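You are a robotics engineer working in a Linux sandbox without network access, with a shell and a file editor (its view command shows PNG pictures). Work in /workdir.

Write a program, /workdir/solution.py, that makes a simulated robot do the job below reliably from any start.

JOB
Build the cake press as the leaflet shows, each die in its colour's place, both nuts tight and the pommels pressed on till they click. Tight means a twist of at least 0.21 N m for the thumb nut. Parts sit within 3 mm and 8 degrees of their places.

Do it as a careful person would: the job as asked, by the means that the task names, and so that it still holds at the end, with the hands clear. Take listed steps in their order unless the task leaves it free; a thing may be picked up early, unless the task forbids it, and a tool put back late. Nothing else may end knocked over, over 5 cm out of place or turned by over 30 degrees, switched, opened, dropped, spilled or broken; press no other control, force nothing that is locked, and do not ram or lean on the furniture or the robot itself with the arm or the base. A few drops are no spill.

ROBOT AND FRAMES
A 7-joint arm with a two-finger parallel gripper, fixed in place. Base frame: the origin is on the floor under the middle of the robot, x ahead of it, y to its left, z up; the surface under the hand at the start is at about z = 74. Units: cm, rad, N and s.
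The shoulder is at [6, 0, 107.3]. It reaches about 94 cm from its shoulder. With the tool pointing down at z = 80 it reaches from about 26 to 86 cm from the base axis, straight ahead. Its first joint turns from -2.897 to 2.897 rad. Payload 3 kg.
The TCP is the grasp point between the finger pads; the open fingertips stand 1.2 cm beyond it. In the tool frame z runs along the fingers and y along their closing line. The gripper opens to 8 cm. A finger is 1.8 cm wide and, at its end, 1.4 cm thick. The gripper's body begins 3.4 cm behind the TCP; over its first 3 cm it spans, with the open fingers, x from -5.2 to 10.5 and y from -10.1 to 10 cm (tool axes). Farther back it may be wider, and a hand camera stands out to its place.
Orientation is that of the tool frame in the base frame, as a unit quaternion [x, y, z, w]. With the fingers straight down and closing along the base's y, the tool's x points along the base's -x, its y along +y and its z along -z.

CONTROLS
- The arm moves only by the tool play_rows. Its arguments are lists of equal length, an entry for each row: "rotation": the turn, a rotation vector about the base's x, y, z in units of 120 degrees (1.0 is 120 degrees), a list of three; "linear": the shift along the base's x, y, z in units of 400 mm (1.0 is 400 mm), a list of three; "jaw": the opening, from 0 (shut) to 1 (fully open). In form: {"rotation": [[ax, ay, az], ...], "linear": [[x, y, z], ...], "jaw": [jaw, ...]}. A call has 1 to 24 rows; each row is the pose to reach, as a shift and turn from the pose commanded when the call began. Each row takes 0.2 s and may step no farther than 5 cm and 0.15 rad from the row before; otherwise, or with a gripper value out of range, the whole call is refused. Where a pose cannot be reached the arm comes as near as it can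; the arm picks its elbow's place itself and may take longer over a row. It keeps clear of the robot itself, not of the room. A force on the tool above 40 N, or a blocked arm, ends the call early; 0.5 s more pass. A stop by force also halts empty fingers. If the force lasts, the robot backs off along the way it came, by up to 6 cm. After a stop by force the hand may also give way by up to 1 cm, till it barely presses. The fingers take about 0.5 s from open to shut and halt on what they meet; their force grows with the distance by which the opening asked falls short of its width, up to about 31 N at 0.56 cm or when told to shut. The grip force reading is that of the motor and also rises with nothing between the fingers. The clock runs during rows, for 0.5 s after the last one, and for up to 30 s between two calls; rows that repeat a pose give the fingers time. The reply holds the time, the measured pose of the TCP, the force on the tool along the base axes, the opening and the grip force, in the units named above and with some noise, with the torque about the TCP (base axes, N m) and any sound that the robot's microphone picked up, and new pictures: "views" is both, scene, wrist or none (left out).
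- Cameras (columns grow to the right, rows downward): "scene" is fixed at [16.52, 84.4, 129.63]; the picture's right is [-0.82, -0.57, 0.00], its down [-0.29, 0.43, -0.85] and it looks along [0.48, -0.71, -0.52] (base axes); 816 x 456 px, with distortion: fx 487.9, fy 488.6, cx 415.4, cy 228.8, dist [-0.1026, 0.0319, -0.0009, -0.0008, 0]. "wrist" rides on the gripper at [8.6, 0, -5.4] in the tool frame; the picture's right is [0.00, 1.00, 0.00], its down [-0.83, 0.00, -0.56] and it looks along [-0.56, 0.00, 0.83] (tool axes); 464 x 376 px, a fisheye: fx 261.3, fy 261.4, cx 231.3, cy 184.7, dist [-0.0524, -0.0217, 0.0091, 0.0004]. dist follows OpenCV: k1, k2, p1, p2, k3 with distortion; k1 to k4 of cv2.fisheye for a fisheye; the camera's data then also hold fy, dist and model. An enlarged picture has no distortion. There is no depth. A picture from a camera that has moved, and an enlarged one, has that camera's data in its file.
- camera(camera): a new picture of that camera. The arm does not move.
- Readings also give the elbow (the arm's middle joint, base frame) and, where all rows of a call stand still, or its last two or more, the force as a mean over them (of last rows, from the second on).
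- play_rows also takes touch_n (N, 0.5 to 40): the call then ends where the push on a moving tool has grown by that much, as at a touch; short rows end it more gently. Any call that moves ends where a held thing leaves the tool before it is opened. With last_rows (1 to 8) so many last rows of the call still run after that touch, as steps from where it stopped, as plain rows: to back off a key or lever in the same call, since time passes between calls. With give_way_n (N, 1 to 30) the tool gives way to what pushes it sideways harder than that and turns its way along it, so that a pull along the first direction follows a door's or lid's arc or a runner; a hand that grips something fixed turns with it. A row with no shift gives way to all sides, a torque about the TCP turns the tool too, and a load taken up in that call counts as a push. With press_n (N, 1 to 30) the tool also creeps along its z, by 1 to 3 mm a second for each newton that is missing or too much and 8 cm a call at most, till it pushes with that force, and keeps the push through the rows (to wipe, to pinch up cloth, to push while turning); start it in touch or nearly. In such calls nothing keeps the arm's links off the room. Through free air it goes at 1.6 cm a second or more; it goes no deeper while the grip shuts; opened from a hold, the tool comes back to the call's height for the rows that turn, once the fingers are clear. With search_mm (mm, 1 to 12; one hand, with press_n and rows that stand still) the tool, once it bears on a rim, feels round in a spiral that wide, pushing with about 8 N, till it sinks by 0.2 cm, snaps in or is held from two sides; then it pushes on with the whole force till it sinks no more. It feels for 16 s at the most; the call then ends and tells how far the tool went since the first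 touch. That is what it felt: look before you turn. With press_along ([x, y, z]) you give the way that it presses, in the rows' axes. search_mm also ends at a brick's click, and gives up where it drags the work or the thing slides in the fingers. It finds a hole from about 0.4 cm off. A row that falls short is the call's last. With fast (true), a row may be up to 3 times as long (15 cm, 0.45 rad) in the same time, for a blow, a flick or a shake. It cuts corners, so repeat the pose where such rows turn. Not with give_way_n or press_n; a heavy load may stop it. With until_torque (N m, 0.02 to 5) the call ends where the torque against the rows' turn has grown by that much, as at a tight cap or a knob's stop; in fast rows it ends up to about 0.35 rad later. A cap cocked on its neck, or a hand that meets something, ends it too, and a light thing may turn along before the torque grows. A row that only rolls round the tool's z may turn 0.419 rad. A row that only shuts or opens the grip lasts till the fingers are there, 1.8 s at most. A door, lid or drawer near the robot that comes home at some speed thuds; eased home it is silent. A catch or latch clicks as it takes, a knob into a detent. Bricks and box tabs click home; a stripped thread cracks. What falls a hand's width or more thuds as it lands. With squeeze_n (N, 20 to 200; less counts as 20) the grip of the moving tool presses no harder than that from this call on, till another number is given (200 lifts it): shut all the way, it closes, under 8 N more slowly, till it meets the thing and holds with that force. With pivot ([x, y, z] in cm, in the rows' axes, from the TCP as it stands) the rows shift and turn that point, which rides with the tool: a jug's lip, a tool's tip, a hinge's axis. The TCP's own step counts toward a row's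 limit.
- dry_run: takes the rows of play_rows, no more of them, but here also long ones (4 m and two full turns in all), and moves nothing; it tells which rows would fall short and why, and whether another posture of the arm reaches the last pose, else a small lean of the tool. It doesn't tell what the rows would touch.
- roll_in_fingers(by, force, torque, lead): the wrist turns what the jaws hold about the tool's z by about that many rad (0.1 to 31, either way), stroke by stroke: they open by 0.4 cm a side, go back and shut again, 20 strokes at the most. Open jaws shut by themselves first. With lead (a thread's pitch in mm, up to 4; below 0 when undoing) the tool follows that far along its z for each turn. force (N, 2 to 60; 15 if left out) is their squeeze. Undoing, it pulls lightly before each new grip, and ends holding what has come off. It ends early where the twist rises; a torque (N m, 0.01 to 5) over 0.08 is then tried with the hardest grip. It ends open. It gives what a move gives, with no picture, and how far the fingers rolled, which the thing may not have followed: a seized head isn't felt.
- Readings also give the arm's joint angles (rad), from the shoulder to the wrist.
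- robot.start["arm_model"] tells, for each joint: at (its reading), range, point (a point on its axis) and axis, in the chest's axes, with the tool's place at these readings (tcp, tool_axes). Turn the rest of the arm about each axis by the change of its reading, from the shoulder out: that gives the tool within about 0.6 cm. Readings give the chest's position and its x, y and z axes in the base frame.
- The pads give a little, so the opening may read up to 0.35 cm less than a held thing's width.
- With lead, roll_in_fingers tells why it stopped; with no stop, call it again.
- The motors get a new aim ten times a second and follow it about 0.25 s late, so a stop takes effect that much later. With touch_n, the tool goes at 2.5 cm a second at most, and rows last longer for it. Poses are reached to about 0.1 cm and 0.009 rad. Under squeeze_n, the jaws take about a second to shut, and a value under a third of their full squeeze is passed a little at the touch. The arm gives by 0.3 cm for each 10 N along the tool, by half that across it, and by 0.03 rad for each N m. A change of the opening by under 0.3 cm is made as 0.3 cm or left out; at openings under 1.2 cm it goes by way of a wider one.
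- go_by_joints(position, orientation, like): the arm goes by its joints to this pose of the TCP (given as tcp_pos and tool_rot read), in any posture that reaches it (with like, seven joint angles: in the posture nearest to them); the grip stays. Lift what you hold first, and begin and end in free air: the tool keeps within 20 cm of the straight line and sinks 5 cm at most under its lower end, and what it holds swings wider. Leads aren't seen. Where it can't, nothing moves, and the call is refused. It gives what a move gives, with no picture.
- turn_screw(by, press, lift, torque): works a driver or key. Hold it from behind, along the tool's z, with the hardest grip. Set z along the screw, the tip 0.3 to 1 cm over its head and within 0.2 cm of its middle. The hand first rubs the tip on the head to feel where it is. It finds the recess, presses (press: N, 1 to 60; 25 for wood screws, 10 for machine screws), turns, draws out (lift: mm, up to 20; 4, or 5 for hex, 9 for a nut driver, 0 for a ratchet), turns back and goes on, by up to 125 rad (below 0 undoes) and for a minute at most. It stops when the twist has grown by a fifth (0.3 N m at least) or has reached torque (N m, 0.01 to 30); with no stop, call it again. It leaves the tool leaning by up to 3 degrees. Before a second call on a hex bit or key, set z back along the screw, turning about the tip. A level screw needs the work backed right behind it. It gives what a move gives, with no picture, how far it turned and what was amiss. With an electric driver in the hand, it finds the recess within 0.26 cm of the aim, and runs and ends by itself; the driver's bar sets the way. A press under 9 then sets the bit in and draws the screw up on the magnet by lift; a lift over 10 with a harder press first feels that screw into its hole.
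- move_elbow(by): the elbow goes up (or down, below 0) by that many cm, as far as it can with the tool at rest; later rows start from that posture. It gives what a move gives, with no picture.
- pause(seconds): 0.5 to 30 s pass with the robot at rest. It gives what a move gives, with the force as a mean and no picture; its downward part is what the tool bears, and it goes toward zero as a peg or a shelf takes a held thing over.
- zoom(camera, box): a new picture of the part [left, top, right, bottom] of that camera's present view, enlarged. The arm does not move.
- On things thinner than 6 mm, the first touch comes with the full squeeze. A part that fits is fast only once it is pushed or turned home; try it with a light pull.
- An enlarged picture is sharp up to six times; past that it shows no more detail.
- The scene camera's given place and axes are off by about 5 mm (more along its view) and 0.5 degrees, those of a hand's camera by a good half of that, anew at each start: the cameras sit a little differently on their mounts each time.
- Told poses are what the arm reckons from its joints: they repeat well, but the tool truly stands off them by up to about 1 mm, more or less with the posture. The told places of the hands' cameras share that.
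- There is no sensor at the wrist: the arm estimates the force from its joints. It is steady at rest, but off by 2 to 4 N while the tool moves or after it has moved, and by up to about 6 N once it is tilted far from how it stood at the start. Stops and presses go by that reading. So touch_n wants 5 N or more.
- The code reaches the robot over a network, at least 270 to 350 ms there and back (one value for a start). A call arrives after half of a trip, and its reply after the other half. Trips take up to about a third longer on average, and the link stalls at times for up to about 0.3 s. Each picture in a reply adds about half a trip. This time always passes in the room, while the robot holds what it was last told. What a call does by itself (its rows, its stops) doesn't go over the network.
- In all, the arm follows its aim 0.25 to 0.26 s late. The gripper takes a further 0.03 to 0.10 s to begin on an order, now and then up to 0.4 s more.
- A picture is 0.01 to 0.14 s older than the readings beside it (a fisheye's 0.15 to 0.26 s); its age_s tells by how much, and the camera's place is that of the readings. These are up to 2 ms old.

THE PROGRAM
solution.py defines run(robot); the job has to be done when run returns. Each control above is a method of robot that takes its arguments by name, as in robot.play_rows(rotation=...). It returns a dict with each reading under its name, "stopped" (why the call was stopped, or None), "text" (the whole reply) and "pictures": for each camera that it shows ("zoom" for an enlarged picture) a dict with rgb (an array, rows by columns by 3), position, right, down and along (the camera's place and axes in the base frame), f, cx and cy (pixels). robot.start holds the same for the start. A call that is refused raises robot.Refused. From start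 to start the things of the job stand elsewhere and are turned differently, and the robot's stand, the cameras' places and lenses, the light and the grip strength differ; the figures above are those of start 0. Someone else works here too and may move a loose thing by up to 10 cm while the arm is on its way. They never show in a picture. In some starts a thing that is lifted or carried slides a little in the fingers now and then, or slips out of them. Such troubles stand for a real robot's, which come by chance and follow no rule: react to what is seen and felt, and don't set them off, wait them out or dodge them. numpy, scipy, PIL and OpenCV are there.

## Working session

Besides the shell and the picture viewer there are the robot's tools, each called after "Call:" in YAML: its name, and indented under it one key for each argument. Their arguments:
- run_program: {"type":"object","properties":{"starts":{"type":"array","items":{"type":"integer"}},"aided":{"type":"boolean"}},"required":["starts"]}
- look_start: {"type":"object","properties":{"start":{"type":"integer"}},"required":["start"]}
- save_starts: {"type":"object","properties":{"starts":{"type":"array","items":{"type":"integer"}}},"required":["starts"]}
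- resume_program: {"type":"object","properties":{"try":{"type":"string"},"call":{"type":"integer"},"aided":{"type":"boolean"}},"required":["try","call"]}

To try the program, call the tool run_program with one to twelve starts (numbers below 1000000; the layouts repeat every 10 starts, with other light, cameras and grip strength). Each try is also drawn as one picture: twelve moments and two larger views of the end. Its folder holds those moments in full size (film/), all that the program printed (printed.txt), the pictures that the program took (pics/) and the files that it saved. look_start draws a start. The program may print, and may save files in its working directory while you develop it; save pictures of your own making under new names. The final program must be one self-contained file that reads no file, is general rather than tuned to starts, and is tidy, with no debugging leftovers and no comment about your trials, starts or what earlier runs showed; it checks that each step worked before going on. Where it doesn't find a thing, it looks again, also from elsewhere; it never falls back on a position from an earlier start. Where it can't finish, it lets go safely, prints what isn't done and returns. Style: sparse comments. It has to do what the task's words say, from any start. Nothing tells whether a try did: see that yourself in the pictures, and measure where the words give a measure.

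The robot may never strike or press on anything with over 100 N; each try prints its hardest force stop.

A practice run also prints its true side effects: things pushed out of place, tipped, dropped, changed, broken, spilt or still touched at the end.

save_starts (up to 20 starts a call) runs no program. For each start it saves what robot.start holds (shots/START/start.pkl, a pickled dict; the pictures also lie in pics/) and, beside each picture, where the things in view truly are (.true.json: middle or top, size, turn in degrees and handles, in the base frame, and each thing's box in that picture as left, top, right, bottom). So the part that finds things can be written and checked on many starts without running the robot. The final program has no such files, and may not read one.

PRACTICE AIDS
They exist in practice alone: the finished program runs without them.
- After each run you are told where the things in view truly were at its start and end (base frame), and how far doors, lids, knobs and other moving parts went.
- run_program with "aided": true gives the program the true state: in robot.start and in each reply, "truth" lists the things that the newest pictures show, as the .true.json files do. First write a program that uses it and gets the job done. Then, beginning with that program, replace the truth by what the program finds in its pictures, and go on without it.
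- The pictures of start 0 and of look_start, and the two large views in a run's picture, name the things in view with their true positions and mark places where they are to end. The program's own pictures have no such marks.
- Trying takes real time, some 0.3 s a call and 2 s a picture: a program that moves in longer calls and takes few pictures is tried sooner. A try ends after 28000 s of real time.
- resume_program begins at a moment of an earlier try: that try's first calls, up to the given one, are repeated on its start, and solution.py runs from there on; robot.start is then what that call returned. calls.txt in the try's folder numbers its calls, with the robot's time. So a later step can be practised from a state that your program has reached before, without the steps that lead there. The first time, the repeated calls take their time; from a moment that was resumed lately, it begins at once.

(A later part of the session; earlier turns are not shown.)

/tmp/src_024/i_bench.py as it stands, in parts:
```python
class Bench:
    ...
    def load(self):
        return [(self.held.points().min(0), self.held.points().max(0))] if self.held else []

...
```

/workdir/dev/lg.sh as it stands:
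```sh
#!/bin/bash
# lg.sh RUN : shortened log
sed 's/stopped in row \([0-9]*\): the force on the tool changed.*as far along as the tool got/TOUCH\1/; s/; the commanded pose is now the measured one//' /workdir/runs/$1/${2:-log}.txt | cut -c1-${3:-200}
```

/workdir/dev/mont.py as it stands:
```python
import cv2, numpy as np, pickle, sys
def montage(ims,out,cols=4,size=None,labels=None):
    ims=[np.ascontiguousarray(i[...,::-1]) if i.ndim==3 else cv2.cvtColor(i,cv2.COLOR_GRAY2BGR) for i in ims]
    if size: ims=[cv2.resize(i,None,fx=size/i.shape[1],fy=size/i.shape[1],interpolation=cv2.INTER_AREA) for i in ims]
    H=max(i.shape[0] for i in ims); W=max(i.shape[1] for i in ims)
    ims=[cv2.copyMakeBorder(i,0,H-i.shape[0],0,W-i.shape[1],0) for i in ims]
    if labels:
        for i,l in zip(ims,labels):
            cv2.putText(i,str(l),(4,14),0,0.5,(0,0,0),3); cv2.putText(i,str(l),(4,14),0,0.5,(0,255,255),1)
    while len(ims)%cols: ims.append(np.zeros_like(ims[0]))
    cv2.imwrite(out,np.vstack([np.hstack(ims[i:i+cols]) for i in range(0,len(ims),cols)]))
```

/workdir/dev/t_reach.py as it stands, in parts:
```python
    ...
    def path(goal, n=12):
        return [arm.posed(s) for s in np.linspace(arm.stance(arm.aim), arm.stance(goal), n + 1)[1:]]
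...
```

View /tmp/m0.png

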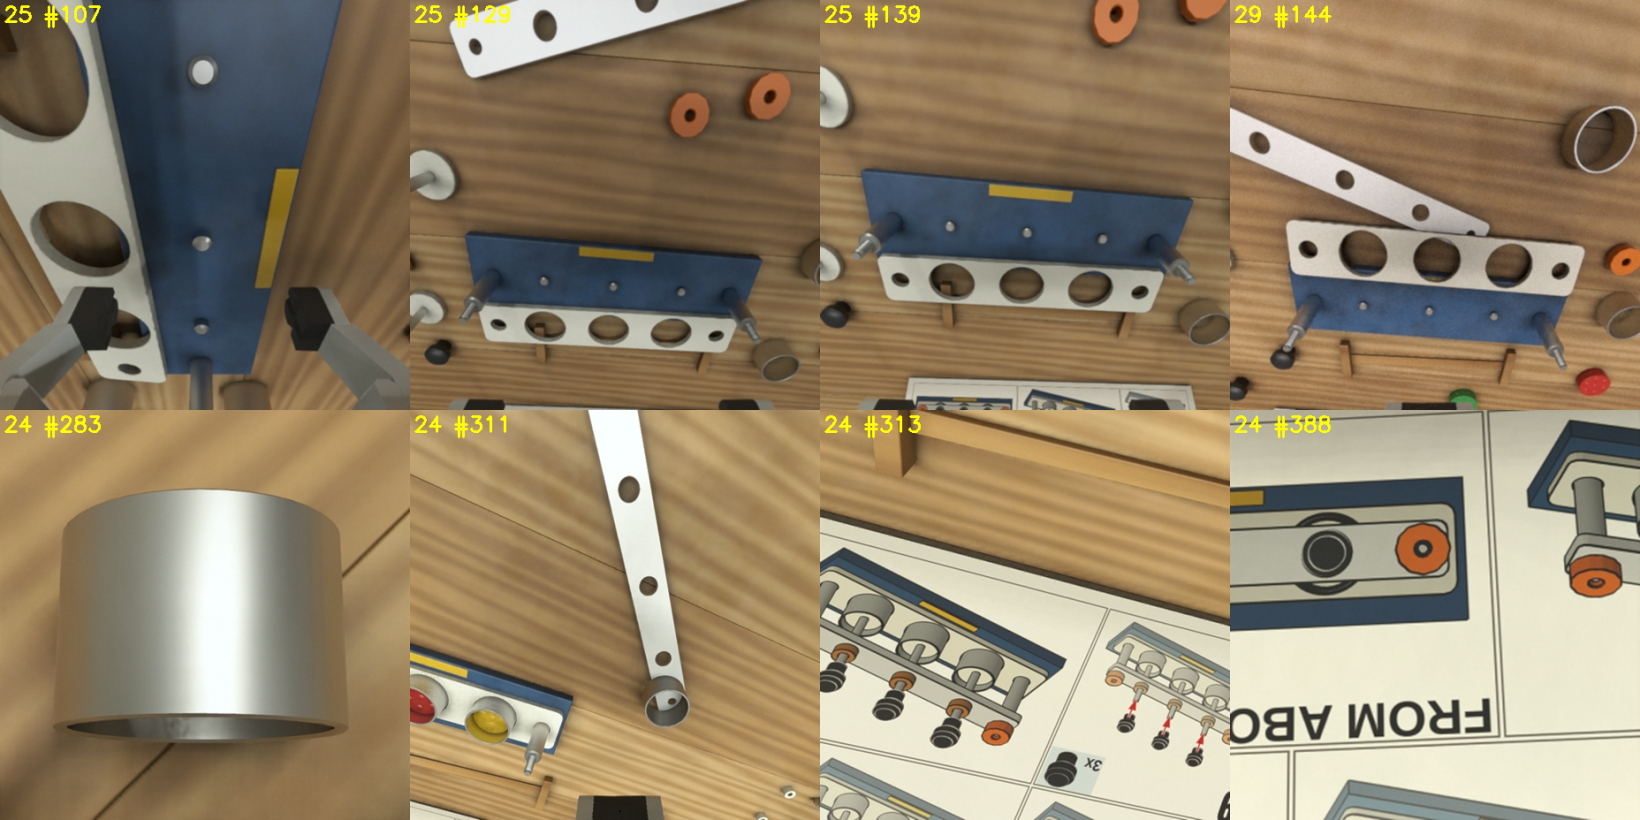

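```bash
cd /workdir; for r in 22 23; do echo == $r; dev/lg.sh 028_start$r log 200 | awk '/INJECT/{p=1} /STEP/{p=0} p' | grep -vE " (hold|grip|target|lowered|set down) " | cut -c1-190; done; dev/lg.sh 028_start23 log | grep -B4 -A3 "met something"
```

```text
== 22
#115 INJECT at [47.818 44.371 81.584]
#117 TROUBLE the part slipped out of the fingers
#121 inspect [69.984 40.185 73.977] [[thumb nut 0 0.97 83] [thumb nut 40 0.46 1] [thumb nut 90 0.41 -6] [thumb nut 180 0.45 0]]
#122 inspect [47.257 45.275 74.02] [[red die 0 0.82 83] [red die 90 0.25 -39] [red die 180 0.56 32]]
#125 inspect [47.237 45.302 74.02] [[red die 0 0.8 78] [red die 90 0.28 -34] [red die 180 0.56 31]]
#128 sight red die 0.943 [0.005 0.021 0.044] [-0 0 0] [35 0 -0]
#142 seated red die 0.881 [-0.069 0.067 -0.008]
#156 INJECT tip [40.953 48.792 79.353] 68.095
#160 TROUBLE the part slipped out of the fingers
#165 inspect [44.34 46.27 74.02] [[yellow die 0 0.83 85] [yellow die 90 0.25 -39] [yellow die 180 0.57 35]]
#169 inspect [44.387 46.25 74.02] [[yellow die 0 0.82 82] [yellow die 90 0.2 -49] [yellow die 180 0.56 32]]
#172 sight yellow die 0.918 [0.021 0.035 -0.004] [-0 0 0] [15 0 -0]
#186 seated yellow die 0.845 [0.041 -0.036 0.012]
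#216 INJECT at [49.5 22.527 82]
#218 TROUBLE the part slipped out of the fingers
#222 inspect [49.453 22.554 74.02] [[tube 0 0.67 64] [tube 90 0.21 -61]]
#225 inspect [49.575 22.725 74.02] [[tube 0 0.64 54] [tube 90 0.25 -51]]
#228 sight tube 0.841 [0.043 0.015 0.067] [0 -0 0] [15 0 -0]
#241 seated tube 0.731 [-0.064 0.093 -0.061]
#310 INJECT at [71.538 -10.409 87.011]
#312 TROUBLE the part slipped out of the fingers
#316 inspect [71.071 -11.9 74.02] [[plunger 0 0.91 141] [plunger 102 0.3 -43]]
#319 inspect [71.085 -11.881 74.02] [[plunger 0 0.9 136] [plunger 102 0.31 -39]]
#322 sight plunger 0.906 [0 0.065 0.08] [-0 0 -0] [15 0 -0]
#334 pushed 0.05 [0.171 0.066 0.049] 
#338 seated plunger 0.962 [-0.013 0.054 -0]
#371 INJECT at [47.794 5.528 82.547]
#373 TROUBLE the part slipped out of the fingers
#381 sight guide bar 0.973 [-0.088 -0.064 0.001] [-0 0 -0.935] [52.947 0 -0]
#384 sight guide bar 0.949 [-0.008 -0.026 0.044] [-0 0 0.003] [52.084 0 -0]
#397 seated guide bar 0.766 [0.008 0.02 0.06]
#482 INJECT at [71.707 27.499 83.534]
#484 TROUBLE the part slipped out of the fingers
#489 inspect [72.9 26.024 74.02] [[thumb nut 0 0.99 86] [thumb nut 40 0.53 12] [thumb nut 90 0.39 -9] [thumb nut 180 0.47 5]]
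#493 inspect [72.943 26.05 74.02] [[thumb nut 0 0.99 86] [thumb nut 40 0.52 11] [thumb nut 90 0.48 3] [thumb nut 180 0.48 7]]
#496 sight thumb nut 0.994 [0.036 0.093 -0.004] [-0 0 0] [45 0 -0]
#509 seated thumb nut 0.973 [-0.041 0.041 0.694]
#512 rolled 18.326 None [0.03 0.17 -0.02] 
#514 seated thumb nut 0.978 [-0.023 -0 0.371]
#517 rolled 15.708 None [-0.19 -0.03 -0.05] 
#519 seated thumb nut 0.969 [-0.023 0.007 0.064]
#522 rolled 4.8 the twist at the wrist rose to the torque asked for [-0.01 0.07 -0.03] 
#524 seated thumb nut 0.974 [-0.021 0.01 -0.038]
== 23
#168 INJECT tip [46.3 54.78 79.387] 68.242
#172 TROUBLE the part slipped out of the fingers
#176 inspect [49.513 52.137 74.04] [[yellow die 0 0.86 91] [yellow die 90 0.28 -35] [yellow die 180 0.57 35]]
#179 inspect [49.615 52.197 74.04] [[yellow die 0 0.83 86] [yellow die 90 0.26 -38] [yellow die 180 0.57 35]]
#182 sight yellow die 0.934 [0.059 0.003 -0.041] [-0 0 0] [15 0 -0]
#196 seated yellow die 0.882 [-0.015 0.021 -0.052]
#245 INJECT at [50.646 27.476 82.007]
#247 TROUBLE the part slipped out of the fingers
#251 inspect [51.071 29.733 74.04] [[tube 0 0.66 58] [tube 90 0.3 -38]]
#254 inspect [51.25 29.885 74.04] [[tube 0 0.64 55] [tube 90 0.21 -62]]
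#257 sight tube 0.775 [-0.029 -0.122 0.053] [0 -0 0] [15 0 -0]
#271 seated tube 0.805 [0.026 -0.01 -0.082]
#300 INJECT at [57.791 -0.36 88.009]
#302 TROUBLE the part slipped out of the fingers
#306 inspect [58.617 -0.976 74.04] [[plunger 0 0.92 144] [plunger 102 0.35 -29]]
#309 inspect [58.691 -0.999 74.04] [[plunger 0 0.9 135] [plunger 102 0.38 -21]]
#312 sight plunger 0.902 [-0.027 -0.011 -0.032] [0 0 -0] [15 0 -0]
#323 pushed -0.027 [0.121 -0.021 -0.023] 
#327 seated plunger 0.99 [-0.088 -0.007 -0.004]
#353 INJECT at [62.208 26.097 86.995]
#355 TROUBLE the part slipped out of the fingers
#359 inspect [90.234 8.546 74.04] [[plunger 0 0.25 -66] [plunger 102 0.37 -24]]
#360 inspect [71.935 27.397 74.04] [[plunger 0 0.25 -43] [plunger 102 0.87 121]]
#365 sight plunger 0.72 [0.05 -0.086 -0.047] [-0 0 -0] [165 -19.683 -31.616]
#370 park [77.634 -16.904 74.049] 0.26 0 [135.173 -31.828 -19.83]
#381 sight plunger 0.911 [-0.054 -0.025 -0.027] [-0 0 0] [15 0 -0]
#392 pushed -0.021 [0.174 -0.017 -0.023] 
#396 seated plunger 0.974 [-0.088 -0.02 -0.017]
#566 INJECT at [45.31 18.326 85.124]
#568 TROUBLE the part slipped out of the fingers
#572 inspect [46.653 19.349 74.04] [[thumb nut 0 0.98 84] [thumb nut 40 0.7 37] [thumb nut 90 0.55 16] [thumb nut 180 0.51 15]]
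#575 inspect [46.644 19.364 74.04] [[thumb nut 0 0.98 84] [thumb nut 40 0.57 18] [thumb nut 90 0.48 5] [thumb nut 180 0.5 11]]
#578 sight thumb nut 0.994 [0.016 -0.079 -0.024] [-0 0 0] [20 0 -0]
#591 seated thumb nut 0.991 [0.031 0.019 0.647]
#594 rolled 17.628 None [-0.23 0.29 -0.01] 
#596 seated thumb nut 0.983 [0.008 0.101 0.333]
#599 rolled 15.708 None [-0.26 0.23 0.27] 
#601 seated thumb nut 0.963 [0.017 0.143 0.035]
#604 rolled 4.538 the twist at the wrist rose to the torque asked for [-0.23 0.45 0.28] 
#606 seated thumb nut 0.983 [-0.03 -0.021 -0.037]
#407 park [62.332 28.931 76.383] 101.817 102 [152.483 0.534 9.485]
#410 hold plunger 0.695 [-6.925 -0.039 0.664] [-0.086 0.004 0.292] [0.002 1.359 -0] 0.89
#411 set down [-0.109 0.098 -0.34] TOUCH13 [-0.031 1.084 0.593 1.372 -0.541 1.014 -2.423]
#416 inspect [66.719 28.773 74.04] [[plunger 0 0.19 -78] [plunger 102 0.89 130]]
#418 TROUBLE the hand met something on its way
#423 inspect [66.799 29.086 74.04] [[plunger 0 0.17 -85] [plunger 102 0.87 123]]
#426 sight plunger 0.922 [0.052 0.051 -0.018] [0 0 -0.043] [148.975 1.09 9.605]
#429 grip 0.89 34.8
```

```bash
cd /workdir; python - <<'E'
import pickle,numpy as np,sys,glob
sys.path.insert(0,'dev')
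from mont import montage
ims=[]
for r in ('028_start24','028_start22','028_start23','028_start20','028_start25','028_start27','028_start29','027_start16'):
    d=pickle.load(open(sorted(glob.glob(f'runs/{r}/state*.pkl'))[0],'rb'))
    im=np.zeros((440,440,3),np.uint8); im[d['seen']]=(200,200,255); im[d['wood']]=(150,110,60)
    ims.append(im[30:410,200:440].transpose(1,0,2)[::-1,::-1].copy())
montage([np.pad(i,((70,70),(0,0),(0,0))) for i in ims],'/tmp/m0.png',4,size=400)
E
```

```text
(no output)
```

View /tmp/m0.png

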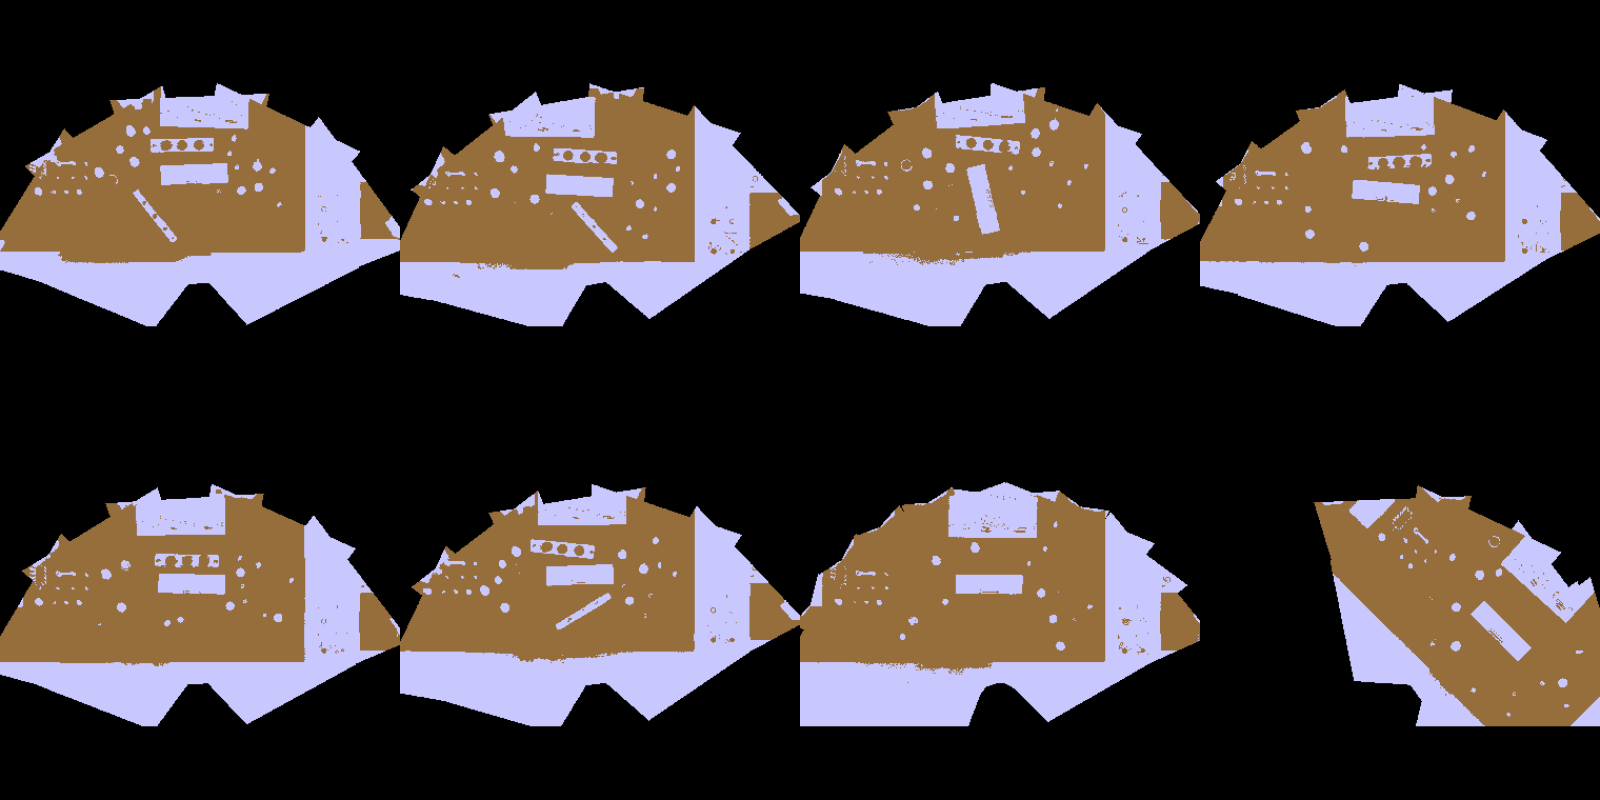

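```bash
cd /workdir; dev/lg.sh 028_start23 log 200 | sed -n '/STEP state08/,/STEP state10/p' | grep -vE " (target|lowered) " | cut -c1-170;  dev/lg.sh 028_start23 raw 230 | sed -n '370,376p;417,418p'
```

```text
#327 STEP state08.pkl
#332 sight plunger 0.888 [0.008 -0.033 -0.008] [-0 0 -0] [135 -12.466 -8.155]
#335 grip 0.97 35
#337 hold plunger 0.922 [-2.026 0.01 7.368] [-0.01 0.005 -0.099] [-0.202 -0.309 0] 0.97
#337 park [64.499 28.048 74.049] 0.252 0 [135.071 -5.124 -14.629]
#340 hold plunger 0.92 [-2.036 -0.028 7.38] [-0.01 -0.038 0.012] [0.263 0.05 0] 0.97
#341 set down [0.011 0.032 -0.055] TOUCH13 [0.101 0.663 0.37 1.904 -0.841 0.552 -1.714]
#348 sight plunger 0.92 [-0.038 -0.054 -0.079] [0 0 -0] [15 0 -0]
#351 grip 1 34.8
#353 hold plunger 0.916 [-0.092 -0.073 7.93] [-0.027 -0.063 -0.059] [0.245 -0.15 0] 1
#353 INJECT at [62.208 26.097 86.995]
#355 TROUBLE the part slipped out of the fingers
#359 inspect [90.234 8.546 74.04] [[plunger 0 0.25 -66] [plunger 102 0.37 -24]]
#360 inspect [71.935 27.397 74.04] [[plunger 0 0.25 -43] [plunger 102 0.87 121]]
#365 sight plunger 0.72 [0.05 -0.086 -0.047] [-0 0 -0] [165 -19.683 -31.616]
#368 grip 1 35
#370 hold plunger 0.878 [-4.568 0.006 6.051] [0.033 -0.001 -0.071] [-0.24 -0.232 -0] 1
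#370 park [77.634 -16.904 74.049] 0.26 0 [135.173 -31.828 -19.83]
#373 hold plunger 0.854 [-4.551 -0.011 6.036] [0.017 -0.017 -0.015] [0.173 -0.015 -0] 1
#374 set down [0.021 0.002 -0.009] TOUCH13 [-0.101 0.812 -0.124 1.637 -1.051 0.449 -1.384]
#381 sight plunger 0.911 [-0.054 -0.025 -0.027] [-0 0 0] [15 0 -0]
#384 grip 1 35.1
#386 hold plunger 0.92 [0.004 -0.042 7.997] [0.031 -0.014 -0.01] [-0.127 -0.072 0] 1
#388 hold plunger 0.946 [-0 -0.029 8.002] [-0.005 0.014 0.005] [-0.07 0.008 -0] 1
#392 pushed -0.021 [0.174 -0.017 -0.023] 
#396 seated plunger 0.974 [-0.088 -0.02 -0.017]
#396 STEP state09.pkl
#399 inspect [74.157 26.767 74.04] [[plunger 0 0.21 -72] [plunger 102 0.85 119]]
#402 sight plunger 0.905 [0.102 0.028 0.018] [0 0 -0.02] [153.948 0.917 9.623]
#405 grip 0.89 35.2
#407 hold plunger 0.769 [-6.84 -0.043 0.372] [0.003 -0.037 0.032] [0.028 0.151 -0] 0.89
#407 park [62.332 28.931 76.383] 101.817 102 [152.483 0.534 9.485]
#410 hold plunger 0.695 [-6.925 -0.039 0.664] [-0.086 0.004 0.292] [0.002 1.359 -0] 0.89
#411 set down [-0.109 0.098 -0.34] TOUCH13 [-0.031 1.084 0.593 1.372 -0.541 1.014 -2.423]
#416 inspect [66.719 28.773 74.04] [[plunger 0 0.19 -78] [plunger 102 0.89 130]]
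#418 TROUBLE the hand met something on its way
#423 inspect [66.799 29.086 74.04] [[plunger 0 0.17 -85] [plunger 102 0.87 123]]
#426 sight plunger 0.922 [0.052 0.051 -0.018] [0 0 -0.043] [148.975 1.09 9.605]
#429 grip 0.89 34.8
#431 hold plunger 0.711 [-6.863 -0.07 0.217] [0.056 -0.045 -0.027] [0.028 -0.051 0] 0.89
#431 park [58.015 28.918 76.411] 102.004 102 [146.524 1.336 9.406]
#434 hold plunger 0.853 [-6.797 -0.059 -0.091] [0.066 0.011 -0.308] [0.235 -1.636 -0] 0.89
#435 set down [0.202 -0.027 0.281] TOUCH13 [-0.26 1.112 0.836 1.583 -0.813 1.005 -2.162]
#441 inspect [62.669 28.242 74.04] [[plunger 0 0.21 -72] [plunger 102 0.74 85]]
#444 sight plunger 0.912 [0.04 0.03 0.003] [0 0 -0.031] [148.029 3.361 28.805]
#447 grip 0.92 34.9
#449 hold plunger 0.861 [-6.283 0.03 2.811] [0.019 0.024 -0.019] [-1.506 -0.047 0.001] 0.92
#449 park [60.941 27.051 74.058] 0.498 0 [83.751 -68.267 -25.859]
#452 hold plunger 0.898 [-6.252 0.055 2.865] [0.03 0.025 0.053] [-0.511 0.437 -0.001] 0.92
#453 set down [0.07 -0.067 0.035] TOUCH12 [0.482 1.007 0.387 1.496 -1.33 1.773 -0.543]
#459 inspect [61.047 27.003 74.04] [[plunger 0 0.9 137] [plunger 102 0.34 -30]]
#462 sight plunger 0.897 [0.014 -0.01 -0.004] [0 0 0] [15 0 -0]
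#465 grip 0.97 35
#467 hold plunger 0.905 [0.063 -0.043 7.998] [0.01 -0.048 -0.016] [0.162 0.104 0] 0.97
#469 hold plunger 0.935 [0.045 -0.034 7.996] [-0.018 0.01 -0.001] [-0.064 -0.149 -0] 0.97
#473 pushed -0.016 [0.103 -0.034 -0.013] 
#477 seated plunger 0.958 [-0.058 0.005 -0.001]
#477 STEP state10.pkl
#370 zoom 0 {'camera': 'wrist'} None
#371 play_rows 10 {} 697.4 [77.63 -16.9 88.6] [1.8 4 -1.3] 1 35 [-0.133 0.67 -0.075 1.695 -0.981 0.517 -1.497] None
#372 play_rows 11 {'touch_n': 12} 700.4 [77.65 -16.87 83.15] [2.6 2.3 -0.7] 1 35.1 [-0.108 0.778 -0.113 1.653 -1.037 0.463 -1.407] None
#373 zoom 0 {'camera': 'wrist'} None
#374 play_rows 24 {'touch_n': 5} 704.4 [77.62 -16.84 81.6] [2.9 3 0.8] 1 35 [-0.101 0.812 -0.124 1.637 -1.051 0.449 -1.384] TOUCH13
#375 play_rows 4 {} 706.2 [77.62 -16.84 81.6] [3 3.1 0.3] 2.19 0.1 [-0.101 0.812 -0.124 1.637 -1.051 0.449 -1.384] None
#376 play_rows 8 {'touch_n': 12} 708.7 [76.41 -14.91 84.6] [2.6 1.9 0] 2.19 0.1 [-0.077 0.71 -0.115 1.728 -1.049 0.475 -1.375] None
#417 play_rows 22 {} 799.2 [70.96 28.73 86.85] [2 0.4 0.2] 3.19 0 [0.225 1.3 0.428 0.504 -0.161 1.813 -2.597] None
#418 play_rows 16 {'touch_n': 12} 802.2 [71 28.51 82.16] [1.3 2.5 0] 3.19 0 [0.274 1.374 0.267 0.461 -0.031 1.768 -2.641] None
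```

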